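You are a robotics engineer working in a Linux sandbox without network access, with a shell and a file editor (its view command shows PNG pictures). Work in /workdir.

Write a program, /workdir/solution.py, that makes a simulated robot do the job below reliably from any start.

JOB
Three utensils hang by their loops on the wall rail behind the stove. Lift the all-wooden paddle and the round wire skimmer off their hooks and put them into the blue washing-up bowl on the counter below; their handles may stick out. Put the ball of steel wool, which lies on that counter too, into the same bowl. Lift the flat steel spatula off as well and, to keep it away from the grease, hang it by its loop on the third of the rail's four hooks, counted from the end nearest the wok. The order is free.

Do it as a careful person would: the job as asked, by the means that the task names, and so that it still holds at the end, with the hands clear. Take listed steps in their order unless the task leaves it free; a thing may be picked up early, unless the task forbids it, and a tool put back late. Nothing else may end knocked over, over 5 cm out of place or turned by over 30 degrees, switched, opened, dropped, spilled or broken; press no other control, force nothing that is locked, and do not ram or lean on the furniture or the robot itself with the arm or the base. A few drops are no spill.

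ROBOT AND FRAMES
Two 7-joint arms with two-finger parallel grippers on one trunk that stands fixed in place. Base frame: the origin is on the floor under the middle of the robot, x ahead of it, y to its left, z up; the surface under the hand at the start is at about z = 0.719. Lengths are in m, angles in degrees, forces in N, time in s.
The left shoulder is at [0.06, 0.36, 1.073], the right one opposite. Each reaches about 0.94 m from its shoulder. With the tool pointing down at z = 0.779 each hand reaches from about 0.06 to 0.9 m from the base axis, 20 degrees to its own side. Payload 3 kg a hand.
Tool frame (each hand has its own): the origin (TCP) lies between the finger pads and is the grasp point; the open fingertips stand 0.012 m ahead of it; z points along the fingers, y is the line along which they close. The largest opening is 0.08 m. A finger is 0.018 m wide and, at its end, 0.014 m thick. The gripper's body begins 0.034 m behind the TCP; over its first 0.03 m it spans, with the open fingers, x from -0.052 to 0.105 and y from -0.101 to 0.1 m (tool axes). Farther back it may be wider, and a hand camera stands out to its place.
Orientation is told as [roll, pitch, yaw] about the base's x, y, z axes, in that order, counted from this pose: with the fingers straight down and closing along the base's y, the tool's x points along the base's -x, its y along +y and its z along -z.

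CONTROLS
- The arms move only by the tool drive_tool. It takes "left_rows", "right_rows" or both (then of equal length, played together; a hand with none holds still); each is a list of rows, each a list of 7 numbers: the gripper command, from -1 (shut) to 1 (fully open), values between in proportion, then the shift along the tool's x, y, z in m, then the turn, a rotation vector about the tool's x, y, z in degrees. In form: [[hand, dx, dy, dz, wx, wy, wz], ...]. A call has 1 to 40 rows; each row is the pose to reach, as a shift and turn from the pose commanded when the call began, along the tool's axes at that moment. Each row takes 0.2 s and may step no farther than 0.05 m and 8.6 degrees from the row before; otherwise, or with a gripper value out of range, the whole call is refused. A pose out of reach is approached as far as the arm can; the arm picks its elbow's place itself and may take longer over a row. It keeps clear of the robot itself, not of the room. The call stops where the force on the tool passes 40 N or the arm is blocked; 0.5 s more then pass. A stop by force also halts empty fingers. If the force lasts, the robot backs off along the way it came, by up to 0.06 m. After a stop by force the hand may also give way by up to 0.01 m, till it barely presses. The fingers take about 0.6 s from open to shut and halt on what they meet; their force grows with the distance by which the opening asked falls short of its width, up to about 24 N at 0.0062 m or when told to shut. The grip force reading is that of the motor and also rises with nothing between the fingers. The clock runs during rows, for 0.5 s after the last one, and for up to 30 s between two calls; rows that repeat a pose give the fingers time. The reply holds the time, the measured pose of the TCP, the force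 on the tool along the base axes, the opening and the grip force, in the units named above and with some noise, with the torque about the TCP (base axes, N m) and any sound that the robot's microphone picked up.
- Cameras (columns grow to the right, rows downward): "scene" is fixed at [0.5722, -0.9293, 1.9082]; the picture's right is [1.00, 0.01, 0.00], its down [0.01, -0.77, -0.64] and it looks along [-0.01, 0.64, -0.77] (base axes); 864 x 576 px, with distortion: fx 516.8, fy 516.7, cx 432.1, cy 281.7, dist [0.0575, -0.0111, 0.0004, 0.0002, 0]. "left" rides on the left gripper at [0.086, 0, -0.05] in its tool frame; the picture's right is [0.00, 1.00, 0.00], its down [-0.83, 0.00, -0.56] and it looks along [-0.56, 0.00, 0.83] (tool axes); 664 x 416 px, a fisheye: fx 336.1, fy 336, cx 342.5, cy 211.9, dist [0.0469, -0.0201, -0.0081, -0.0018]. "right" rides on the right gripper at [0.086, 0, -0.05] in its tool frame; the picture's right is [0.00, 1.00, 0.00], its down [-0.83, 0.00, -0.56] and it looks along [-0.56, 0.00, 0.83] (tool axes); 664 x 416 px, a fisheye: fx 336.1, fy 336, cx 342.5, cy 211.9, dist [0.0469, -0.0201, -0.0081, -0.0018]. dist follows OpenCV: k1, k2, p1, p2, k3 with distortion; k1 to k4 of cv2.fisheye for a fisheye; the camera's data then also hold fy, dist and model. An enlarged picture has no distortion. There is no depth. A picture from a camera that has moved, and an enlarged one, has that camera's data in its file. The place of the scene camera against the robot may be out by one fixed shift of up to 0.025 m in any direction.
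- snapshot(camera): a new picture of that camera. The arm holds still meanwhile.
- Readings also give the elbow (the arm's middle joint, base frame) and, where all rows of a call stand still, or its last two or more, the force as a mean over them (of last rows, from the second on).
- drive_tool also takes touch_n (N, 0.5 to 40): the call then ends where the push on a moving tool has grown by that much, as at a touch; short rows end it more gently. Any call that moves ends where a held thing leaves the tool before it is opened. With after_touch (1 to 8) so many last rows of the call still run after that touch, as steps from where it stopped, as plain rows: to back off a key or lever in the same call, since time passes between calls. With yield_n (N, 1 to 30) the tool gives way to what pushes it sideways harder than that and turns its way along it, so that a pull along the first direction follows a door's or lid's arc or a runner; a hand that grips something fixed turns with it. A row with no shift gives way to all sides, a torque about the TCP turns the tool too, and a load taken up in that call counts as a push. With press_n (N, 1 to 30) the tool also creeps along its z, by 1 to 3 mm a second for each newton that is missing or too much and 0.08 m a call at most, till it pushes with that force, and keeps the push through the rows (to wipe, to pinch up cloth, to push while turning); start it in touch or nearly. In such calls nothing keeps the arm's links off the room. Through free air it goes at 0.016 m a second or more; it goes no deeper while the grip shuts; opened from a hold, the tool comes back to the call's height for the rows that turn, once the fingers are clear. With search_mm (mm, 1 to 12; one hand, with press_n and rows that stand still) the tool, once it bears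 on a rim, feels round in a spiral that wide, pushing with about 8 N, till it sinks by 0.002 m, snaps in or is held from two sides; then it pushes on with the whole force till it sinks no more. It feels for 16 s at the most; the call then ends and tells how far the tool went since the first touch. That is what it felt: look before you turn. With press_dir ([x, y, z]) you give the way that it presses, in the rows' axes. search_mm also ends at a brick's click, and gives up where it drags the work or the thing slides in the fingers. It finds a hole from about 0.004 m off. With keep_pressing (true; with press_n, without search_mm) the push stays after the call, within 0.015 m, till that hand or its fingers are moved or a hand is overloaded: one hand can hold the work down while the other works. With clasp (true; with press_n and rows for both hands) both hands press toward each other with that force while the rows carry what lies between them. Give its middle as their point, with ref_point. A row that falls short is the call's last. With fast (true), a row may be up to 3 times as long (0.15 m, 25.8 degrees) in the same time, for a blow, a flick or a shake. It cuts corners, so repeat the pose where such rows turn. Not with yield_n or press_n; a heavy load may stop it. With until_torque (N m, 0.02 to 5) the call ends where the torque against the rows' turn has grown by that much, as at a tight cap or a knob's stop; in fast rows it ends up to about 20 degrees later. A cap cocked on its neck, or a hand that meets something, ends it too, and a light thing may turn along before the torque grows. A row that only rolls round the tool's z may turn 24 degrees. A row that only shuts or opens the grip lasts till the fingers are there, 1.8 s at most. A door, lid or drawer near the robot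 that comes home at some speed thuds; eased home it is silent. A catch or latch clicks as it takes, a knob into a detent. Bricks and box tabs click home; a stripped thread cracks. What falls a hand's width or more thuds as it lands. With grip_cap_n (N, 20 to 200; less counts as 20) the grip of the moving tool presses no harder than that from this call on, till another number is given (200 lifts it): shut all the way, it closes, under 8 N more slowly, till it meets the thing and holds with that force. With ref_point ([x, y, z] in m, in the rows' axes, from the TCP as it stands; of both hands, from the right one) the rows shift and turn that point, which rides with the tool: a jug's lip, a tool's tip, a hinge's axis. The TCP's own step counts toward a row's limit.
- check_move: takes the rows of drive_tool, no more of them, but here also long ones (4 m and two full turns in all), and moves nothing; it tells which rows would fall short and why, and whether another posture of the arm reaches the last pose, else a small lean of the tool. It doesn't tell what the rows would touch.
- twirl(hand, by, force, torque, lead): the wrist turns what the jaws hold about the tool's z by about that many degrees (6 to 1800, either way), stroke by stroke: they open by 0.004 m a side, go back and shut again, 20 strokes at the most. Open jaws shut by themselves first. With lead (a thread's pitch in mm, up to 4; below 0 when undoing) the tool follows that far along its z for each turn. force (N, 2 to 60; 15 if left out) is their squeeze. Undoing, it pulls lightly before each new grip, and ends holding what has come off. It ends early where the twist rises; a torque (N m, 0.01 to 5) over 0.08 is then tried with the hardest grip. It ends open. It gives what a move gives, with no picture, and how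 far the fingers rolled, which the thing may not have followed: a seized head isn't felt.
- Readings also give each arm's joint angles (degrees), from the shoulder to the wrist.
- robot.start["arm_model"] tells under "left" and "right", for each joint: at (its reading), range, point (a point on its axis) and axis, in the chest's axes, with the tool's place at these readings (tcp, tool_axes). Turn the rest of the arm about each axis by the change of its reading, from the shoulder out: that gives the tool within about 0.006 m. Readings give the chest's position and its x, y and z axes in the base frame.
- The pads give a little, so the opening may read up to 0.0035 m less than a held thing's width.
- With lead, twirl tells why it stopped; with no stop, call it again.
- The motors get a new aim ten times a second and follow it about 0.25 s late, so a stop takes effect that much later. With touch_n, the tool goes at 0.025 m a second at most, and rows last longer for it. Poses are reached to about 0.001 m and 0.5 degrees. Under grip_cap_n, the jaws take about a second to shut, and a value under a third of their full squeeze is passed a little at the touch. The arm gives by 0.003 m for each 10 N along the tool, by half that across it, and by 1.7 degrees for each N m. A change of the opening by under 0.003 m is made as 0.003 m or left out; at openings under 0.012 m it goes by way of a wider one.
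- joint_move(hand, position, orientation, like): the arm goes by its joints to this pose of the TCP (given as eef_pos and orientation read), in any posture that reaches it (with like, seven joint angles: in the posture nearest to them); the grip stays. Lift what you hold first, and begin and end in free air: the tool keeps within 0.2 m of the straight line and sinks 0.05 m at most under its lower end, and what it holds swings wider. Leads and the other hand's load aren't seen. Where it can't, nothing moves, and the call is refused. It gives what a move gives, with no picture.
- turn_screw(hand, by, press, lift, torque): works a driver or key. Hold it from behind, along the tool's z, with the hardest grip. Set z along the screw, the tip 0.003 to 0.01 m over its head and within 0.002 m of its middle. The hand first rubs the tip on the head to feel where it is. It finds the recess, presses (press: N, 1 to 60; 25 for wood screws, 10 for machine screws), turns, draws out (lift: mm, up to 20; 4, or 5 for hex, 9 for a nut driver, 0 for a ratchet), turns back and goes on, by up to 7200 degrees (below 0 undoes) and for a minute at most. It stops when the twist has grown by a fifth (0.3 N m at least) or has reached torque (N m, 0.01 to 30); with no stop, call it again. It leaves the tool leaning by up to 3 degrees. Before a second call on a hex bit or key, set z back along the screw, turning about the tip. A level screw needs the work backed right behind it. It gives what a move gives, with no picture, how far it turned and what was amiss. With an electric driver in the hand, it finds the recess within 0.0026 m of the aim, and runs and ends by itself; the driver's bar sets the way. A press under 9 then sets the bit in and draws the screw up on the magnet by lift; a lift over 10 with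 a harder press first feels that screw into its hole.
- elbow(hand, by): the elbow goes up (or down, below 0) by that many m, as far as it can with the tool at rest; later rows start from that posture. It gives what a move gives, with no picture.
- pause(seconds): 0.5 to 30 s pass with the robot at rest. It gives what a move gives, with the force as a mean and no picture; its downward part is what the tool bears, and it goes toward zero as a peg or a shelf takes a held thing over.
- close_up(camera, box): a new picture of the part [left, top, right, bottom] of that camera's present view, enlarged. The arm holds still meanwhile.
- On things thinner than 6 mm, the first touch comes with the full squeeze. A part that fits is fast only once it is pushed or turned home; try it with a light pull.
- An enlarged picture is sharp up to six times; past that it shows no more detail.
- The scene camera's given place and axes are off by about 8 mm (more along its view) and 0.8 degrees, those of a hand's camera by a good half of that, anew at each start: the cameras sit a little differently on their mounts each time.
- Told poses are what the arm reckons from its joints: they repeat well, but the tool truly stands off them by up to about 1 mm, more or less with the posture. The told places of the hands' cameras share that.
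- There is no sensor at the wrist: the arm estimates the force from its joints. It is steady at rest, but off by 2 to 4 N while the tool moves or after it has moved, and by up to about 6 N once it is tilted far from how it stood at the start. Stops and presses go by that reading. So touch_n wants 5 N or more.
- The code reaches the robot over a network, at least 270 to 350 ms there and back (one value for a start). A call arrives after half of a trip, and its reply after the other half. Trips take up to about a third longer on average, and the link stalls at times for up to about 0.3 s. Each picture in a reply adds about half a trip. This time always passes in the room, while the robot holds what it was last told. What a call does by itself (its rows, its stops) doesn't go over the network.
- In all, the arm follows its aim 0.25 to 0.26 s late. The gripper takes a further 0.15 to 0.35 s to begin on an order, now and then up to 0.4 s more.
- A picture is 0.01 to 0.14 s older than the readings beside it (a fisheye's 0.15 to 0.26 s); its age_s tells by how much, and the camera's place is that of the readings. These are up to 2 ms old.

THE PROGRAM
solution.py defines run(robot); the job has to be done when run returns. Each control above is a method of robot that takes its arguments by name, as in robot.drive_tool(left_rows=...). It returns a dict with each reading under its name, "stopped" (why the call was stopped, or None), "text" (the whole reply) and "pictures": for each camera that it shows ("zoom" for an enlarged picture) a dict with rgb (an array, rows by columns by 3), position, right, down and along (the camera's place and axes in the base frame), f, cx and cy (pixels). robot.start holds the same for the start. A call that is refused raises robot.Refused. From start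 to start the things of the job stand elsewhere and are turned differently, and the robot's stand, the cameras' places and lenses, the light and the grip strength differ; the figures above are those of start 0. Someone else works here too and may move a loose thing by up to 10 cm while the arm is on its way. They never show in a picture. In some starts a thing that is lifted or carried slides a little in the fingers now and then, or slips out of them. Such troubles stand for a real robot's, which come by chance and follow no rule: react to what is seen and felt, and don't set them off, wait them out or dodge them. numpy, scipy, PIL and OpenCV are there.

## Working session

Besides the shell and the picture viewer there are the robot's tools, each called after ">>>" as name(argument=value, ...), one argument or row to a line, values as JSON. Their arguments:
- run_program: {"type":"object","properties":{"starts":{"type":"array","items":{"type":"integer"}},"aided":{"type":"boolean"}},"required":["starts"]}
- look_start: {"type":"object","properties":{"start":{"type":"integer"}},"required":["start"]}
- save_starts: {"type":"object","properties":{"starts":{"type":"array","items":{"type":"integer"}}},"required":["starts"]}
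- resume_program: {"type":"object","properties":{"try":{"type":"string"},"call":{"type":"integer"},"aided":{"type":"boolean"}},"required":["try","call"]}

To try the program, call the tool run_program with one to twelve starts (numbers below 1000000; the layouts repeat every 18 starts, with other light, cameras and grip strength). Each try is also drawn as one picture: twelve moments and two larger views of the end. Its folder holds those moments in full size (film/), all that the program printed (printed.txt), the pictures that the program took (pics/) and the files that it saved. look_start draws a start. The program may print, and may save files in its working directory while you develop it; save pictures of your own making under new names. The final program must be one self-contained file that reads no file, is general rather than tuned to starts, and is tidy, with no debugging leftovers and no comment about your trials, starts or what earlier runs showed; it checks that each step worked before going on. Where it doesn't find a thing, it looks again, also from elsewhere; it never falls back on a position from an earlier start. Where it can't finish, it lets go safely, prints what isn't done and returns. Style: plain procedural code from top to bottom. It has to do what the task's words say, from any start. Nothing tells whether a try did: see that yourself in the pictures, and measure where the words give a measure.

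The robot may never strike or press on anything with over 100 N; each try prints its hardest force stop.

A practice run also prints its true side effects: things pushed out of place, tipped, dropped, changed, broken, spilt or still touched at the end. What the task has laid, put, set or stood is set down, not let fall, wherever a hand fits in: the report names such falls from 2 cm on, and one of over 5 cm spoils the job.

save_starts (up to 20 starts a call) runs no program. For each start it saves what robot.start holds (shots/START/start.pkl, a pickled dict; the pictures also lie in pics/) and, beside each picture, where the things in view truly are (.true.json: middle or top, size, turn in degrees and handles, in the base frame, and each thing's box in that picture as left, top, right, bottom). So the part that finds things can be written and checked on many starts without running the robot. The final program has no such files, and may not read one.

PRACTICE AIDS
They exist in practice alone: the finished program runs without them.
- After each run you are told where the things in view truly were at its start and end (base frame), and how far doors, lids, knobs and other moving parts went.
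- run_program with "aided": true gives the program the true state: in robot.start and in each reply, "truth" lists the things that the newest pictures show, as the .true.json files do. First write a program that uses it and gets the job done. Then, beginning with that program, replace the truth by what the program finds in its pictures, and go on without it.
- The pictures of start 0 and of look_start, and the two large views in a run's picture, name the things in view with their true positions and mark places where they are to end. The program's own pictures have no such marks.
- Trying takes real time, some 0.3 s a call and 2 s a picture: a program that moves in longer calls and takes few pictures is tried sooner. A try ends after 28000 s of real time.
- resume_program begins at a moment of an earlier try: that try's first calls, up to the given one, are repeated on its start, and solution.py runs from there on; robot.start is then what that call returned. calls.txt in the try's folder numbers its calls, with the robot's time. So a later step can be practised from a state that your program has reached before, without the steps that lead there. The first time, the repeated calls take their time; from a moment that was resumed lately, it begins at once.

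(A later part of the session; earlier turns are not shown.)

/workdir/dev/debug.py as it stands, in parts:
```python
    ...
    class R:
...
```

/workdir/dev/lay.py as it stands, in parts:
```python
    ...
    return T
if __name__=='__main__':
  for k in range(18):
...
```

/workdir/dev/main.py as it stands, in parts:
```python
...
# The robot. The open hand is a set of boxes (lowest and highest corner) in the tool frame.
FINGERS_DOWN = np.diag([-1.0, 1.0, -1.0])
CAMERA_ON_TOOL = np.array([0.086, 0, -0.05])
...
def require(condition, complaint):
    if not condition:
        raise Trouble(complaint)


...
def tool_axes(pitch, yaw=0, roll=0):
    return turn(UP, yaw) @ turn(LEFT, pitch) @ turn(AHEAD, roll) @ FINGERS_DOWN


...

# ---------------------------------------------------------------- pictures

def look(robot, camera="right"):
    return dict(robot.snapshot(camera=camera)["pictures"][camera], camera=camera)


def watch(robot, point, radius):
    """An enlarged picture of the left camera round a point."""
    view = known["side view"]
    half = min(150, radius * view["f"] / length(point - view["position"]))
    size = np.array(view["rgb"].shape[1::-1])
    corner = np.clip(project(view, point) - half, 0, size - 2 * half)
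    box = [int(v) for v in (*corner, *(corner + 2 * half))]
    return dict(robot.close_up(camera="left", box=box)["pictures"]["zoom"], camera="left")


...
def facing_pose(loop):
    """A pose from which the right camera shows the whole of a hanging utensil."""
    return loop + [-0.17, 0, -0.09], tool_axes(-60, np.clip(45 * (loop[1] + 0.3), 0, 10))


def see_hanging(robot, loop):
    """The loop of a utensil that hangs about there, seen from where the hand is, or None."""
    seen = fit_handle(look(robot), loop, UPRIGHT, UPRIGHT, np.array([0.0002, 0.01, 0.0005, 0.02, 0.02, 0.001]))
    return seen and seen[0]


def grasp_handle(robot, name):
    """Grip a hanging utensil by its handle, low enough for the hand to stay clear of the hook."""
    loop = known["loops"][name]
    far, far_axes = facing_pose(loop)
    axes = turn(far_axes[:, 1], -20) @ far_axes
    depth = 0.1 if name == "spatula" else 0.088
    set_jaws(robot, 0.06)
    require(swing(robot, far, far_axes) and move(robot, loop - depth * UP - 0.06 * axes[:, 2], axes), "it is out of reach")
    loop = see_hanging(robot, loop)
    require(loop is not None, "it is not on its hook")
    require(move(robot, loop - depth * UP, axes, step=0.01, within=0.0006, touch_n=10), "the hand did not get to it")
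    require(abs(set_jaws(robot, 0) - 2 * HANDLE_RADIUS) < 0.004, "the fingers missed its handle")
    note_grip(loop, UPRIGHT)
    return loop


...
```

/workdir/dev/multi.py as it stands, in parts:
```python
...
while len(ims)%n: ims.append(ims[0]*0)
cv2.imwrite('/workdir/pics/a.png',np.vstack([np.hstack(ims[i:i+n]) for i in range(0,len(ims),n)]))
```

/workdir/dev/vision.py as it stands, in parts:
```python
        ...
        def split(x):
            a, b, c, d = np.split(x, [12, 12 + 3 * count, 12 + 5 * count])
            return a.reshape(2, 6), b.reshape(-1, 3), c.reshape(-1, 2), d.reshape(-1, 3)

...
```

```bash
cd /workdir/dev; python - <<'E'
s=open('main.py').read()
s=s.replace("""    return loop + [-0.17, 0, -0.09], tool_axes(-60, np.clip(45 * (loop[1] + 0.3), 0, 10))
""","""    x, y, _ = loop - RIGHT_SHOULDER
    return loop + [-0.17, 0, -0.09], tool_axes(-60, np.degrees(np.arctan2(y, x)) / 2)
""")
s=s.replace("""FINGERS_DOWN = np.diag""","""RIGHT_SHOULDER = np.array([0.06, -0.36, 1.073])
FINGERS_DOWN = np.diag""")
s=s.replace("""    loop = see_hanging(robot, loop)
    require(loop is not None, "it is not on its hook")
""","""    seen = see_hanging(robot, loop)
    require(seen is not None, "it is not on its hook")
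    if abs(seen[1] - loop[1]) > 0.003:
        loop = seen
""")
open('main.py','w').write(s)
E
cat main.py debug.py > ../solution.py
cat > summ.py <<'E'
import sys,re,glob
for d in sorted(sum([glob.glob('/workdir/runs/'+g) for g in sys.argv[1:]],[]),key=lambda d:(d.split('/')[-1][:3],int(d.split('start')[-1]))):
    L=open(d+'/log.txt').read().split('\n'); print('==',d.split('/')[-1],'layout',int(d.split('start')[-1])%18)
    g=[]
    for i,l in enumerate(L):
        if '> fit_rail' in l:
            n=[float(v) for v in re.findall(r'-?\d+\.\d*',' '.join(L[i:i+3]).split('({')[0])]; t=re.findall(r'\(\[([\d.-]+), ([\d.-]+), [\d.]+\], -90',L[i+2])
            if t: print('   rail err',[round(1e3*(n[3*k+j]-(float(t[0][0]),float(t[0][1])+0.13*(2-k),1.3775)[j]),1) for k in range(3) for j in range(3)])
        if 'check_grip' in l and l.startswith(' '):
            m=re.search(r"array\(\[([^\]]*)\]\), 'angle ([\d.-]+)'",l); v=[float(x) for x in m.group(1).split(',')]; g.append('%.0f/%s%s'%(1e3*(v[0]**2+v[2]**2)**.5,m.group(2),'?' if 'None' in L[i-1] else ''))
        if 'STOP' in l and 'lay_wool' not in l and 'rest_on_hook' not in l or 'SOUND' in l or 'REFUSED' in l or 'short' in l: print('   ',re.sub(r' q \[.*?\]','',l)[:230])
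        elif l and not l[0].isdigit() and not l.startswith(' '): print('   !!',l[:200])
    print('   grips',' '.join(g))
E
```

```text
(no output)
```

>>> run_program(
  starts=[18,19,20,21,23,24,25,27,28,29,30,33],
  aided=true,
)

```text
start 18: the program ran to its end; ended at 291 s after 148 calls; force stops 0; side effects: none; picture: runs/010_start18/film.png
truly, at the start (base frame, m): wooden rice paddle middle [0.858, -0.42, 1.222], turned -90.0 degrees; washing up bowl middle [0.637, -0.428, 0.794], turned -91.0 degrees; noodle skimmer middle [0.859, -0.29, 1.21], turned -90.0 degrees; steel scourer middle [0.342, -0.567, 0.737], turned -148.0 degrees; wok spatula middle [0.858, -0.16, 1.217], turned -90.0 degrees; utensil peg three top [0.858, -0.42, 1.383], turned -90.0 degrees
truly, at the end (base frame, m): wooden rice paddle middle [0.661, -0.47, 0.811], turned -86.0 degrees; washing up bowl middle [0.637, -0.428, 0.794], turned -91.0 degrees; noodle skimmer middle [0.672, -0.387, 0.813], turned -94.0 degrees; steel scourer middle [0.673, -0.428, 0.741], turned -150.0 degrees; wok spatula middle [0.859, -0.42, 1.217], turned -90.0 degrees; utensil peg three top [0.858, -0.42, 1.383], turned -90.0 degrees; sticky rice pot middle [0.58, -0.055, 0.943], turned 0.0 degrees
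truly, parts that move: extractor fan switch turns from -10 (shut) to 10 (open) degrees: -10 at the start, -10 to -10 on the way, -10 at the end; right ring knob turns from 0 (shut) to 160 (open) degrees: -0 at the start, -0 to -0 on the way, -0 at the end
the steel wool is not in the hand

start 19: the program ran to its end; ended at 283 s after 148 calls; force stops 0; side effects: none; picture: runs/010_start19/film.png
truly, at the start (base frame, m): wooden rice paddle middle [0.958, -0.42, 1.222], turned -90.0 degrees; washing up bowl middle [0.695, -0.44, 0.794], turned -116.0 degrees; noodle skimmer middle [0.959, -0.29, 1.21], turned -90.0 degrees; steel scourer middle [0.413, -0.401, 0.737], turned -12.0 degrees; wok spatula middle [0.958, -0.16, 1.217], turned -90.0 degrees; utensil peg three top [0.958, -0.42, 1.383], turned -90.0 degrees
truly, at the end (base frame, m): wooden rice paddle middle [0.707, -0.492, 0.814], turned -113.0 degrees; washing up bowl middle [0.695, -0.44, 0.794], turned -116.0 degrees; noodle skimmer middle [0.743, -0.418, 0.813], turned -120.0 degrees; steel scourer middle [0.724, -0.455, 0.741], turned -35.0 degrees; wok spatula middle [0.959, -0.42, 1.217], turned -91.0 degrees; utensil peg three top [0.958, -0.42, 1.383], turned -90.0 degrees
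truly, parts that move: extractor fan switch turns from -10 (shut) to 10 (open) degrees: -10 at the start, -10 to -10 on the way, -10 at the end; right ring knob turns from 0 (shut) to 160 (open) degrees: -0 at the start, -0 to -0 on the way, -0 at the end; stove cupboard right door turns from 0 (shut) to 105 (open) degrees: 0 at the start, 0 to 0 on the way, 0 at the end
the steel wool is not in the hand

start 20: the program ran to its end; ended at 258 s after 130 calls; force stops 0; side effects: none; picture: runs/010_start20/film.png
truly, at the start (base frame, m): wooden rice paddle middle [0.908, -0.37, 1.222], turned -90.0 degrees; washing up bowl middle [0.657, -0.432, 0.794], turned -10.0 degrees; noodle skimmer middle [0.909, -0.24, 1.21], turned -90.0 degrees; steel scourer middle [0.374, -0.002, 0.737], turned 42.0 degrees; wok spatula middle [0.908, -0.11, 1.217], turned -90.0 degrees; utensil peg three top [0.908, -0.37, 1.383], turned -90.0 degrees
truly, at the end (base frame, m): wooden rice paddle middle [0.668, -0.474, 0.8], turned -98.0 degrees; washing up bowl middle [0.657, -0.432, 0.794], turned -10.0 degrees; noodle skimmer middle [0.693, -0.397, 0.806], turned -104.0 degrees; steel scourer middle [0.686, -0.436, 0.741], turned 28.0 degrees; wok spatula middle [0.909, -0.37, 1.217], turned -90.0 degrees; utensil peg three top [0.908, -0.37, 1.383], turned -90.0 degrees
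truly, parts that move: extractor fan switch turns from -10 (shut) to 10 (open) degrees: -10 at the start, -10 to -10 on the way, -10 at the end; right ring knob turns from 0 (shut) to 160 (open) degrees: -0 at the start, -0 to -0 on the way, -0 at the end; left ring knob turns from 0 (shut) to 160 (open) degrees: -0 at the start, -0 to -0 on the way, -0 at the end; stove cupboard right door turns from 0 (shut) to 105 (open) degrees: 0 at the start, 0 to 0 on the way, 0 at the end; stove cupboard left door turns from 0 (shut) to 105 (open) degrees: 0 at the start, 0 to 0 on the way, 0 at the end

start 21: the program ran to its end; ended at 255 s after 132 calls; force stops 0; side effects: none; picture: runs/010_start21/film.png
truly, at the start (base frame, m): wooden rice paddle middle [0.958, -0.42, 1.222], turned -90.0 degrees; washing up bowl middle [0.67, -0.361, 0.794], turned 0.0 degrees; noodle skimmer middle [0.959, -0.29, 1.21], turned -90.0 degrees; steel scourer middle [0.437, -0.111, 0.737], turned 17.0 degrees; wok spatula middle [0.958, -0.16, 1.217], turned -90.0 degrees; utensil peg three top [0.958, -0.42, 1.383], turned -90.0 degrees
truly, at the end (base frame, m): wooden rice paddle middle [0.687, -0.401, 0.8], turned -88.0 degrees; washing up bowl middle [0.67, -0.361, 0.794], turned 0.0 degrees; noodle skimmer middle [0.699, -0.32, 0.806], turned -94.0 degrees; steel scourer middle [0.697, -0.362, 0.741], turned 15.0 degrees; wok spatula middle [0.956, -0.42, 1.217], turned -90.0 degrees; utensil peg three top [0.958, -0.42, 1.383], turned -90.0 degrees
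truly, parts that move: extractor fan switch turns from -10 (shut) to 10 (open) degrees: -10 at the start, -10 to -10 on the way, -10 at the end; right ring knob turns from 0 (shut) to 160 (open) degrees: -0 at the start, -0 to -0 on the way, -0 at the end; left ring knob turns from 0 (shut) to 160 (open) degrees: -0 at the start, -0 to -0 on the way, -0 at the end; stove cupboard right door turns from 0 (shut) to 105 (open) degrees: 0 at the start, 0 to 0 on the way, 0 at the end

start 23: the program ran to its end; ended at 156 s after 79 calls; force stops 0; side effects: none; picture: runs/010_start23/film.png
truly, at the start (base frame, m): wooden rice paddle middle [0.908, -0.37, 1.222], turned -90.0 degrees; washing up bowl middle [0.627, -0.314, 0.794], turned 179.0 degrees; noodle skimmer middle [0.909, -0.24, 1.21], turned -90.0 degrees; steel scourer middle [0.39, -0.15, 0.737], turned -1.0 degrees; wok spatula middle [0.908, -0.11, 1.217], turned -90.0 degrees; utensil peg three top [0.908, -0.37, 1.383], turned -90.0 degrees
truly, at the end (base frame, m): wooden rice paddle middle [0.645, -0.354, 0.8], turned -88.0 degrees; washing up bowl middle [0.627, -0.314, 0.794], turned 179.0 degrees; noodle skimmer middle [0.909, -0.24, 1.21], turned -90.0 degrees; steel scourer middle [0.658, -0.315, 0.741], turned 2.0 degrees; wok spatula middle [0.908, -0.11, 1.217], turned -90.0 degrees; utensil peg three top [0.908, -0.37, 1.383], turned -90.0 degrees; sticky rice pot middle [0.63, -0.005, 0.943], turned 0.0 degrees
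truly, parts that move: extractor fan switch turns from -10 (shut) to 10 (open) degrees: -10 at the start, -10 to -10 on the way, -10 at the end; right ring knob turns from 0 (shut) to 160 (open) degrees: -0 at the start, -0 to -0 on the way, -0 at the end; stove cupboard right door turns from 0 (shut) to 105 (open) degrees: 0 at the start, 0 to 0 on the way, 0 at the end
ile "solution.py", line 811, in _run
    stow_utensil(robot, "paddle")
    ~~~~~~~~~~~~^^^^^^^^^^^^^^^^^
  File "solution.py", line 782, in stow_utensil
    require(utensil_in_bowl(robot, name), "it is not in the bowl")
    ~~~~~~~^^^^^^^^^^^^^^^^^^^^^^^^^^^^^^^^^^^^^^^^^^^^^^^^^^^^^^^
  File "solution.py", line 55, in require
    raise Trouble(complaint)
<run_path>.Trouble: it is not in the bowl

Traceback (most recent call last):
<run_path>.Trouble: it is not in the bowl

start 24: the program ran to its end; ended at 237 s after 130 calls; force stops 0; side effects: none; picture: runs/010_start24/film.png
truly, at the start (base frame, m): wooden rice paddle middle [0.858, -0.37, 1.222], turned -90.0 degrees; washing up bowl middle [0.585, -0.335, 0.794], turned -2.0 degrees; noodle skimmer middle [0.859, -0.24, 1.21], turned -90.0 degrees; steel scourer middle [0.334, -0.227, 0.737], turned 99.0 degrees; wok spatula middle [0.858, -0.11, 1.217], turned -90.0 degrees; utensil peg three top [0.858, -0.37, 1.383], turned -90.0 degrees
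truly, at the end (base frame, m): wooden rice paddle middle [0.595, -0.374, 0.799], turned -90.0 degrees; washing up bowl middle [0.585, -0.335, 0.794], turned -2.0 degrees; noodle skimmer middle [0.615, -0.294, 0.806], turned -96.0 degrees; steel scourer middle [0.618, -0.334, 0.741], turned 98.0 degrees; wok spatula middle [0.859, -0.371, 1.217], turned -90.0 degrees; utensil peg three top [0.858, -0.37, 1.383], turned -90.0 degrees
truly, parts that move: extractor fan switch turns from -10 (shut) to 10 (open) degrees: -10 at the start, -10 to -10 on the way, -10 at the end; right ring knob turns from 0 (shut) to 160 (open) degrees: -0 at the start, -0 to -0 on the way, -0 at the end; stove cupboard right door turns from 0 (shut) to 105 (open) degrees: 0 at the start, 0 to 0 on the way, 0 at the end

start 25: the program ran to its end; ended at 257 s after 134 calls; force stops 0; side effects: none; picture: runs/010_start25/film.png
truly, at the start (base frame, m): wooden rice paddle middle [0.858, -0.42, 1.222], turned -90.0 degrees; washing up bowl middle [0.57, -0.499, 0.794], turned 0.0 degrees; noodle skimmer middle [0.859, -0.29, 1.21], turned -90.0 degrees; steel scourer middle [0.312, -0.279, 0.737], turned 179.0 degrees; wok spatula middle [0.858, -0.16, 1.217], turned -90.0 degrees; utensil peg three top [0.858, -0.42, 1.383], turned -90.0 degrees
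truly, at the end (base frame, m): wooden rice paddle middle [0.588, -0.54, 0.8], turned -88.0 degrees; washing up bowl middle [0.57, -0.499, 0.794], turned 0.0 degrees; noodle skimmer middle [0.598, -0.46, 0.806], turned -93.0 degrees; steel scourer middle [0.604, -0.5, 0.741], turned 179.0 degrees; wok spatula middle [0.857, -0.419, 1.217], turned -90.0 degrees; utensil peg three top [0.858, -0.42, 1.383], turned -90.0 degrees; sticky rice pot middle [0.58, -0.055, 0.943], turned 0.0 degrees
truly, parts that move: extractor fan switch turns from -10 (shut) to 10 (open) degrees: -10 at the start, -10 to -10 on the way, -10 at the end; right ring knob turns from 0 (shut) to 160 (open) degrees: -0 at the start, -0 to -0 on the way, -0 at the end; stove cupboard right door turns from 0 (shut) to 105 (open) degrees: 0 at the start, 0 to 0 on the way, 0 at the end

start 27: the program ran to its end; ended at 250 s after 132 calls; force stops 0; side effects: none; picture: runs/010_start27/film.png
truly, at the start (base frame, m): wooden rice paddle middle [0.858, -0.42, 1.222], turned -90.0 degrees; washing up bowl middle [0.627, -0.44, 0.794], turned 4.0 degrees; noodle skimmer middle [0.859, -0.29, 1.21], turned -90.0 degrees; steel scourer middle [0.319, -0.142, 0.737], turned -99.0 degrees; wok spatula middle [0.858, -0.16, 1.217], turned -90.0 degrees; utensil peg three top [0.858, -0.42, 1.383], turned -90.0 degrees
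truly, at the end (base frame, m): wooden rice paddle middle [0.648, -0.48, 0.8], turned -82.0 degrees; washing up bowl middle [0.627, -0.44, 0.794], turned 4.0 degrees; noodle skimmer middle [0.652, -0.399, 0.806], turned -89.0 degrees; steel scourer middle [0.657, -0.438, 0.741], turned -93.0 degrees; wok spatula middle [0.859, -0.42, 1.217], turned -90.0 degrees; utensil peg three top [0.858, -0.42, 1.383], turned -90.0 degrees; sticky rice pot middle [0.58, -0.055, 0.943], turned 0.0 degrees
truly, parts that move: extractor fan switch turns from -10 (shut) to 10 (open) degrees: -10 at the start, -10 to -10 on the way, -10 at the end; right ring knob turns from 0 (shut) to 160 (open) degrees: -0 at the start, -0 to -0 on the way, -0 at the end; stove cupboard right door turns from 0 (shut) to 105 (open) degrees: 0 at the start, 0 to 0 on the way, 0 at the end

start 28: the program ran to its end; ended at 260 s after 135 calls; force stops 0; side effects: none; picture: runs/010_start28/film.png
truly, at the start (base frame, m): wooden rice paddle middle [0.858, -0.42, 1.222], turned -90.0 degrees; washing up bowl middle [0.584, -0.403, 0.794], turned 81.0 degrees; noodle skimmer middle [0.859, -0.29, 1.21], turned -90.0 degrees; steel scourer middle [0.318, -0.26, 0.737], turned -28.0 degrees; wok spatula middle [0.858, -0.16, 1.217], turned -90.0 degrees; utensil peg three top [0.858, -0.42, 1.383], turned -90.0 degrees
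truly, at the end (base frame, m): wooden rice paddle middle [0.611, -0.448, 0.814], turned -97.0 degrees; washing up bowl middle [0.584, -0.403, 0.794], turned 81.0 degrees; noodle skimmer middle [0.624, -0.37, 0.813], turned -103.0 degrees; steel scourer middle [0.618, -0.41, 0.741], turned -38.0 degrees; wok spatula middle [0.858, -0.419, 1.217], turned -90.0 degrees; utensil peg three top [0.858, -0.42, 1.383], turned -90.0 degrees; sticky rice pot middle [0.58, -0.055, 0.943], turned 0.0 degrees
truly, parts that move: extractor fan switch turns from -10 (shut) to 10 (open) degrees: -10 at the start, -10 to -10 on the way, -10 at the end; right ring knob turns from 0 (shut) to 160 (open) degrees: -0 at the start, -0 to -0 on the way, -0 at the end; stove cupboard right door turns from 0 (shut) to 105 (open) degrees: 0 at the start, 0 to 0 on the way, 0 at the end

start 29: the program ran to its end; ended at 253 s after 132 calls; force stops 0; side effects: none; picture: runs/010_start29/film.png
truly, at the start (base frame, m): wooden rice paddle middle [0.908, -0.37, 1.222], turned -90.0 degrees; washing up bowl middle [0.657, -0.408, 0.794], turned 11.0 degrees; noodle skimmer middle [0.909, -0.24, 1.21], turned -90.0 degrees; steel scourer middle [0.374, -0.279, 0.737], turned 55.0 degrees; wok spatula middle [0.908, -0.11, 1.217], turned -90.0 degrees; utensil peg three top [0.908, -0.37, 1.383], turned -90.0 degrees
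truly, at the end (base frame, m): wooden rice paddle middle [0.683, -0.443, 0.801], turned -76.0 degrees; washing up bowl middle [0.657, -0.408, 0.794], turned 11.0 degrees; noodle skimmer middle [0.678, -0.362, 0.806], turned -82.0 degrees; steel scourer middle [0.689, -0.399, 0.741], turned 66.0 degrees; wok spatula middle [0.908, -0.369, 1.217], turned -90.0 degrees; utensil peg three top [0.908, -0.37, 1.383], turned -90.0 degrees
truly, parts that move: extractor fan switch turns from -10 (shut) to 10 (open) degrees: -10 at the start, -10 to -10 on the way, -10 at the end; right ring knob turns from 0 (shut) to 160 (open) degrees: -0 at the start, -0 to -0 on the way, -0 at the end; stove cupboard right door turns from 0 (shut) to 105 (open) degrees: 0 at the start, 0 to 0 on the way, 0 at the end

start 30: the program ran to its end; ended at 250 s after 131 calls; force stops 0; side effects: none; picture: runs/010_start30/film.png
truly, at the start (base frame, m): wooden rice paddle middle [0.908, -0.37, 1.222], turned -90.0 degrees; washing up bowl middle [0.641, -0.406, 0.794], turned 105.0 degrees; noodle skimmer middle [0.909, -0.24, 1.21], turned -90.0 degrees; steel scourer middle [0.396, -0.116, 0.737], turned -11.0 degrees; wok spatula middle [0.908, -0.11, 1.217], turned -90.0 degrees; utensil peg three top [0.908, -0.37, 1.383], turned -90.0 degrees
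truly, at the end (base frame, m): wooden rice paddle middle [0.682, -0.434, 0.813], turned -73.0 degrees; washing up bowl middle [0.641, -0.406, 0.794], turned 105.0 degrees; noodle skimmer middle [0.663, -0.356, 0.813], turned -79.0 degrees; steel scourer middle [0.673, -0.396, 0.741], turned 1.0 degrees; wok spatula middle [0.911, -0.37, 1.217], turned -90.0 degrees; utensil peg three top [0.908, -0.37, 1.383], turned -90.0 degrees
truly, parts that move: extractor fan switch turns from -10 (shut) to 10 (open) degrees: -10 at the start, -10 to -10 on the way, -10 at the end; right ring knob turns from 0 (shut) to 160 (open) degrees: -0 at the start, -0 to -0 on the way, -0 at the end; stove cupboard right door turns from 0 (shut) to 105 (open) degrees: 0 at the start, 0 to 0 on the way, 0 at the end

start 33: the program ran to its end; ended at 257 s after 133 calls; force stops 0; side effects: none; picture: runs/010_start33/film.png
truly, at the start (base frame, m): wooden rice paddle middle [0.858, -0.42, 1.222], turned -90.0 degrees; washing up bowl middle [0.54, -0.472, 0.794], turned -89.0 degrees; noodle skimmer middle [0.859, -0.29, 1.21], turned -90.0 degrees; steel scourer middle [0.319, -0.178, 0.737], turned -124.0 degrees; wok spatula middle [0.858, -0.16, 1.217], turned -90.0 degrees; utensil peg three top [0.858, -0.42, 1.383], turned -90.0 degrees
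truly, at the end (base frame, m): wooden rice paddle middle [0.566, -0.509, 0.811], turned -85.0 degrees; washing up bowl middle [0.54, -0.472, 0.794], turned -89.0 degrees; noodle skimmer middle [0.573, -0.427, 0.813], turned -92.0 degrees; steel scourer middle [0.575, -0.468, 0.741], turned -124.0 degrees; wok spatula middle [0.86, -0.42, 1.217], turned -90.0 degrees; utensil peg three top [0.858, -0.42, 1.383], turned -90.0 degrees; sticky rice pot middle [0.58, -0.055, 0.943], turned 0.0 degrees
truly, parts that move: extractor fan switch turns from -10 (shut) to 10 (open) degrees: -10 at the start, -10 to -10 on the way, -10 at the end; right ring knob turns from 0 (shut) to 160 (open) degrees: -0 at the start, -0 to -0 on the way, -0 at the end; stove cupboard right door turns from 0 (shut) to 105 (open) degrees: 0 at the start, 0 to 0 on the way, 0 at the end
```

```bash
cd /workdir/dev; python summ.py '010_*'
```

```text
== 010_start18 layout 0
   rail err [-1.1, -0.0, -0.3, -2.0, 0.3, -0.5, -1.7, 0.2, -0.4]
   !! the steel wool is not in the hand
   grips 87/-10.3 87/-9.7 99/-10.2 98/-10.4 100/-10.0
== 010_start19 layout 1
   rail err [1.2, 0.6, -0.1, 0.7, 0.5, -0.1, 1.0, 0.2, 0.1]
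   !! the steel wool is not in the hand
   grips 88/-9.9 89/-9.4 100/-7.5 100/-7.7 99/-7.3
== 010_start20 layout 2
   rail err [1.1, 2.9, 0.8, 0.4, 1.4, 0.3, 0.3, -0.3, 0.0]
   grips 87/-9.7 88/-9.5 100/-10.0 98/-9.9 98/-9.9
== 010_start21 layout 3
   rail err [-1.6, 1.1, -1.3, -2.4, 1.2, -1.7, -2.2, 0.7, -2.0]
   grips 87/-9.8 87/-9.3 98/-9.7 97/-9.8 98/-9.7
== 010_start23 layout 5
   rail err [-0.5, -0.4, 0.4, -0.9, -0.1, 0.0, 0.0, -0.8, -0.4]
   !! Traceback (most recent call last):
   !! <run_path>.Trouble: it is not in the bowl
   grips 87/-9.7
== 010_start24 layout 6
   rail err [0.7, 1.2, -0.3, 0.1, 0.8, -0.4, 0.3, 0.2, -0.2]
   grips 88/-9.7 88/-9.1 101/-9.8 100/-9.9 100/-10.0
== 010_start25 layout 7
   rail err [1.6, 0.6, 0.6, 1.1, 0.0, 0.2, 1.2, -0.6, -0.1]
    62 stow_utensil/unhook/follow_hook/carry t 118.6 [0.8607, -0.417, 1.2901] [-1.3, -79.3, -0.6] F [-2.9, -0.6, -1.5] gap 0.0181 STOP stopped in row 2 (right hand): the force on the tool changed by as much as was asked; the commanded
   grips 88/-10.0 89/-10.1 89/-9.3 100/-10.0 100/-10.1 98/-10.1
== 010_start27 layout 9
   rail err [0.4, -1.0, 0.3, -0.6, -1.4, 0.1, -0.9, -1.7, 0.3]
   grips 87/-10.1 88/-9.6 100/-10.0 99/-10.1 100/-10.0
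== 010_start28 layout 10
    18 survey_rail t 31.0 [0.7082, -0.2841, 1.3833] [-68.1, -31.4, 71.6] F [2.0, 2.6, 1.5] gap 0.08 STOP stopped in row 19 (right hand): the arm was blocked; the commanded pose is now the measured one 
   rail err [-2.4, 0.8, 0.3, -2.4, 0.3, 0.8, -1.5, -0.4, 1.5]
   grips 86/-9.9 86/-9.4 99/-9.7 100/-9.8 101/-9.9
== 010_start29 layout 11
   rail err [-0.3, 1.5, 0.6, -0.7, 1.3, 0.4, -0.3, 0.6, 0.1]
   grips 88/-9.6 89/-9.5 101/-9.9 100/-10.1 100/-9.6
== 010_start30 layout 12
   rail err [1.2, 2.6, 0.5, 0.9, 1.4, 0.4, 0.6, 0.4, 0.3]
   grips 88/-9.8 89/-9.5 100/-10.0 99/-9.9 99/-9.7
== 010_start33 layout 15
   rail err [-1.0, 2.1, 0.4, -1.1, 1.5, 0.1, -0.8, 0.4, -0.2]
    43 stow_wool/pick_wool/rise/swing joint_move REFUSED it found no way there; nothing moved
   grips 87/-10.0 87/-9.6 99/-10.0 98/-10.0 99/-10.1
```

```bash
cd /workdir/dev; cat > rec.py <<'E'
import sys,pickle,numpy as np,cv2,glob
def load(d):
    d=glob.glob('/workdir/runs/'+d)[0]; return pickle.load(open(d+'/rec.pkl','rb'))
def pic(R,k):
    n,kw,r,w=R[k-1]; p=dict(list(r['pictures'].values())[0],camera=kw['camera']); return p
if __name__=='__main__':
    ims=[]; h=int(sys.argv[1]); n=int(sys.argv[2])
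    for a in sys.argv[3:]:
        d,ks=a.split(':'); st,R=load(d)
        sel=[int(k) for k in ks.split(',')] if ks[0].isdigit() else [i+1 for i,r in enumerate(R) if r[0] in('snapshot','close_up') and any(t in r[3] for t in ks.split(','))]
        for k in sel:
            im=pic(R,k)['rgb'][:,:,::-1]; im=cv2.resize(im,(round(im.shape[1]*h/im.shape[0]),h),interpolation=cv2.INTER_AREA)
            c=np.zeros((h,round(664*h/416),3),np.uint8); c[:,:im.shape[1]]=im[:,:c.shape[1]]
            cv2.putText(c,f'{d} {k} {R[k-1][3][-28:]}',(5,15),0,0.45,(0,255,255),1); ims.append(c)
    while len(ims)%n: ims.append(ims[0]*0)
    cv2.imwrite('/workdir/pics/a.png',np.vstack([np.hstack(ims[i:i+n]) for i in range(0,len(ims),n)]))
E
grep -E "^(7[4-9]) |find_bowl" ../runs/010_start23/log.txt | cut -c1-200 | tail -9; grep -E "^(1[0-9]|2[0-5]) " ../runs/010_start28/log.txt | cut -c1-200;  grep -E "^(3[3-9]|4[0-6]) " ../runs/010_start33/log.txt | cut -c1-200; grep -E "^(5[6-9]|6[0-6]) |fit_handle" ../runs/010_start25/log.txt | cut -c1-200 | head -16; python rec.py 330 3 010_start23:79,12,14,16,18,20 010_start28:17,19,21
```

```text
     > find_bowl (array([ 0.6236, -0.3131,  0.869 ]), np.int64(-1), 0.6151167750358582) ([0.627, -0.314, 0.794], 179.0, 0) (0.2s)
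     > find_bowl (array([ 0.6249, -0.3126,  0.869 ]), np.int64(-1), 0.5166869759559631) ([0.627, -0.314, 0.794], 179.0, 0) (0.2s)
74 stow_utensil/lay_utensil/carry t 147.0 [0.7055, -0.3508, 0.8673] [-0.5, -17.0, 2.2] F [0.4, 0.9, -2.6] gap 0.0181 q [2, 28, -1, 119, 1, 16, -2]  
75 stow_utensil/lay_utensil/carry t 149.5 [0.7044, -0.3519, 0.8399] [-0.5, -17.0, 2.2] F [0.5, 0.8, -1.5] gap 0.0181 q [2, 31, -1, 118, 1, 13, -2]  
76 stow_utensil/lay_utensil/set_jaws t 151.2 [0.7043, -0.3519, 0.8395] [-0.5, -17.0, 2.2] F [0.3, 1.1, -0.1] gap 0.04 q [2, 31, -1, 118, 1, 13, -2]  
77 stow_utensil/lay_utensil t 153.1 [0.7035, -0.3519, 1.0394] [-0.5, -17.0, 2.3] F [0.1, 0.9, -1.1] gap 0.04 q [2, 10, -1, 115, 0, 37, -2]  
78 stow_utensil/utensil_in_bowl/locate_bowl t 154.8 [0.6652, -0.3128, 1.1399] [0.0, 5.7, -0.2] F [1.3, 0.4, -1.4] gap 0.04 q [4, 12, 0, 92, 0, 82, 4]  
79 stow_utensil/utensil_in_bowl/locate_bowl snapshot
     > find_bowl (array([ 0.6241, -0.314 ,  0.869 ]), np.int64(0), 0.6064352989196777) ([0.627, -0.314, 0.794], 179.0, 0) (0.2s)
10 survey_rail/watch close_up
11 survey_rail t 15.4 [0.7035, -0.4142, 1.3636] [0.6, -61.7, 27.6] F [0.3, 2.5, -0.4] gap 0.08 q [11, -7, -19, 104, 52, 40, -65]  
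12 survey_rail snapshot
13 survey_rail t 17.9 [0.7155, -0.2949, 1.3036] [0.4, -75.4, -0.4] F [1.6, 2.7, 1.7] gap 0.08 q [18, 0, -1, 114, 65, -19, -59]  
14 survey_rail snapshot
15 survey_rail t 23.5 [0.7105, -0.2969, 1.3852] [69.4, -14.7, -83.9] F [2.2, 3.0, -0.8] gap 0.08 q [12, 10, -2, 68, 165, -34, -90]  
16 survey_rail t 25.0 [0.7104, -0.2968, 1.3852] [69.4, -14.7, -83.9] F [2.1, 3.0, -0.8] gap 0.08 q [12, 10, -2, 68, 165, -34, -90]  
17 survey_rail snapshot
18 survey_rail t 31.0 [0.7082, -0.2841, 1.3833] [-68.1, -31.4, 71.6] F [2.0, 2.6, 1.5] gap 0.08 q [52, 14, -47, 68, 165, -34, -210] STOP stopped in row 19 (right hand): the arm was blocked; the comman
19 survey_rail snapshot
20 survey_rail t 32.6 [0.7081, -0.284, 1.3834] [-68.1, -31.4, 71.7] F [1.9, 2.6, 1.5] gap 0.08 q [52, 14, -47, 68, 165, -34, -210]  
21 survey_rail t 33.7 [0.7081, -0.284, 1.3834] [-68.1, -31.4, 71.7] F [1.9, 2.7, 1.4] gap 0.08 q [52, 14, -47, 68, 165, -34, -210]  
22 survey_rail snapshot
23 survey_rail t 35.3 [0.7081, -0.284, 1.3834] [-68.1, -31.4, 71.7] F [2.0, 2.6, 1.5] gap 0.08 q [52, 14, -47, 68, 165, -34, -210]  
24 survey_rail t 36.4 [0.7081, -0.284, 1.3834] [-68.1, -31.4, 71.7] F [1.9, 2.6, 1.5] gap 0.08 q [52, 14, -47, 68, 165, -34, -210]  
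25 survey_rail snapshot
33 stow_wool/locate_wool snapshot
34 stow_wool/pick_wool/plan_wool_grasp/in_reach every row is in reach
35 stow_wool/pick_wool t 60.1 [0.31, -0.1781, 0.9366] [0.1, -10.2, -0.3] F [1.0, 0.6, -0.7] gap 0.0801 q [4, -43, 48, 174, 41, 37, 13]  
36 stow_wool/pick_wool t 63.1 [0.3093, -0.1767, 0.7862] [0.1, -10.1, 0.0] F [-0.6, 0.7, -0.2] gap 0.0801 q [-112, -12, 157, 173, 10, -12, 35]  
37 stow_wool/pick_wool snapshot
38 stow_wool/pick_wool t 66.4 [0.3171, -0.1771, 0.7415] [0.1, -9.9, 0.0] F [-0.4, 0.5, -0.7] gap 0.0801 q [-118, -26, 157, 168, -11, -21, 52]  
39 stow_wool/pick_wool/set_jaws t 68.6 [0.3171, -0.1772, 0.7417] [0.1, -9.9, 0.0] F [-0.5, 0.9, -0.4] gap 0.0483 q [-118, -26, 157, 168, -10, -21, 52]  
40 stow_wool/pick_wool t 70.6 [0.3095, -0.1779, 0.786] [0.0, -9.9, 0.1] F [-0.8, 0.6, -0.9] gap 0.0411 q [-102, -14, 140, 173, -13, -12, 53]  
41 stow_wool/pick_wool t 73.7 [0.3097, -0.1774, 0.9369] [0.0, -9.9, 0.1] F [1.0, -0.2, -0.6] gap 0.0411 q [-106, 42, 134, 172, -53, 45, 75]  
42 stow_wool/pick_wool/rise t 75.0 [0.3096, -0.1773, 1.0005] [0.0, -9.9, 0.0] F [0.9, 1.4, -0.9] gap 0.0411 q [-106, 54, 142, 168, -45, 59, 71]  
43 stow_wool/pick_wool/rise t 77.5 [0.4492, -0.3791, 1.2003] [0.0, 0.0, -0.3] F [0.4, 0.4, 0.0] gap 0.0411 q [-110, 56, 133, 127, -38, 97, 34]  
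43 stow_wool/pick_wool/rise/swing joint_move REFUSED it found no way there; nothing moved
44 stow_wool/pick_wool/rise/swing t 78.9 [0.4504, -0.3803, 1.1998] [0.0, 0.0, 0.2] F [-0.2, 0.2, 0.1] gap 0.0411 q [-109, 56, 133, 127, -38, 97, 34]  
45 stow_wool/lay_wool/locate_bowl t 80.5 [0.5777, -0.4688, 1.14] [-0.2, 6.1, 0.1] F [0.7, -0.3, 0.7] gap 0.0411 q [-91, 46, 104, 106, -42, 94, 20]  
46 stow_wool/lay_wool/locate_bowl snapshot
56 stow_utensil/grasp_handle t 108.3 [0.8001, -0.4184, 1.3] [-0.2, -79.8, -2.0] F [-2.3, -1.4, 1.5] gap 0.0601 q [-53, 28, 73, 96, 58, -26, -80]  
57 stow_utensil/grasp_handle/see_hanging snapshot
     > fit_handle (array([ 0.8592, -0.4199,  1.3783]), array([-0.0392, -0.0016,  0.9992]))  (0.0s)
58 stow_utensil/grasp_handle t 112.1 [0.8594, -0.4201, 1.2898] [1.4, -80.3, -3.5] F [-2.0, -0.8, 0.7] gap 0.0601 q [-30, 32, 49, 78, 69, -20, -90]  
59 stow_utensil/grasp_handle t 113.3 [0.8585, -0.4211, 1.2897] [-0.7, -79.9, -1.5] F [-0.8, -0.6, 0.3] gap 0.0601 q [-28, 31, 46, 77, 72, -19, -91]  
60 stow_utensil/grasp_handle/set_jaws t 115.3 [0.8596, -0.4216, 1.2892] [-0.7, -79.9, -1.5] F [-1.2, -1.1, -0.3] gap 0.0181 q [-28, 31, 45, 77, 72, -19, -91]  
61 stow_utensil/unhook/follow_hook/carry t 117.3 [0.8587, -0.4205, 1.2939] [-0.4, -79.9, -1.7] F [-1.0, -0.3, -1.6] gap 0.0181 q [-25, 30, 42, 74, 80, -18, -97]  
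62 stow_utensil/unhook/follow_hook/carry t 118.6 [0.8607, -0.417, 1.2901] [-1.3, -79.3, -0.6] F [-2.9, -0.6, -1.5] gap 0.0181 q [-20, 28, 33, 76, 77, -14, -90] STOP stopped in row 2 (right hand): the 
63 stow_utensil/unhook/check_grip/watch close_up
     > fit_handle (array([ 0.8614, -0.4158,  1.3784]), array([0.0119, 0.0017, 0.9999]))  (0.0s)
64 stow_utensil/unhook/follow_hook/carry t 120.3 [0.8589, -0.4218, 1.2938] [-0.4, -80.0, -1.8] F [-1.6, -1.0, -1.7] gap 0.0181 q [-26, 31, 43, 75, 77, -18, -95]  
65 stow_utensil/unhook/follow_hook/carry t 123.2 [0.8221, -0.4217, 1.2971] [-1.8, -64.8, -0.4] F [-0.3, 0.7, -0.4] gap 0.0183 q [24, 15, -29, 95, 37, 8, -31]  
66 stow_utensil/unhook/follow_hook/carry t 125.5 [0.7968, -0.4219, 1.3035] [-1.7, -54.2, -0.3] F [-0.2, 0.1, 0.1] gap 0.0181 q [32, 11, -39, 96, 20, 22, -17]  
     > fit_handle (array([ 0.8174, -0.4205,  1.4069]), array([0.5879, 0.0022, 0.8089]))  (0.1s)
     > fit_handle (array([ 0.8589, -0.2909,  1.3789]), array([-0.0241, -0.004 ,  0.9997]))  (0.0s)
     > fit_handle (array([ 0.8171, -0.2902,  1.4076]), array([0.5941, 0.0012, 0.8044]))  (0.1s)Traceback (most recent call last):
  File "/workdir/dev/rec.py", line 12, in <module>
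    im=pic(R,k)['rgb'][:,:,::-1]; im=cv2.resize(im,(round(im.shape[1]*h/im.shape[0]),h),interpolation=cv2.INTER_AREA)
       ~~~^^^^^
  File "/workdir/dev/rec.py", line 5, in pic
    n,kw,r,w=R[k-1]; p=dict(list(r['pictures'].values())[0],camera=kw['camera']); return p
                            ~~~~~~~~~~~~~~~~~~~~~~~~~~~~^^^
IndexError: list index out of range
```

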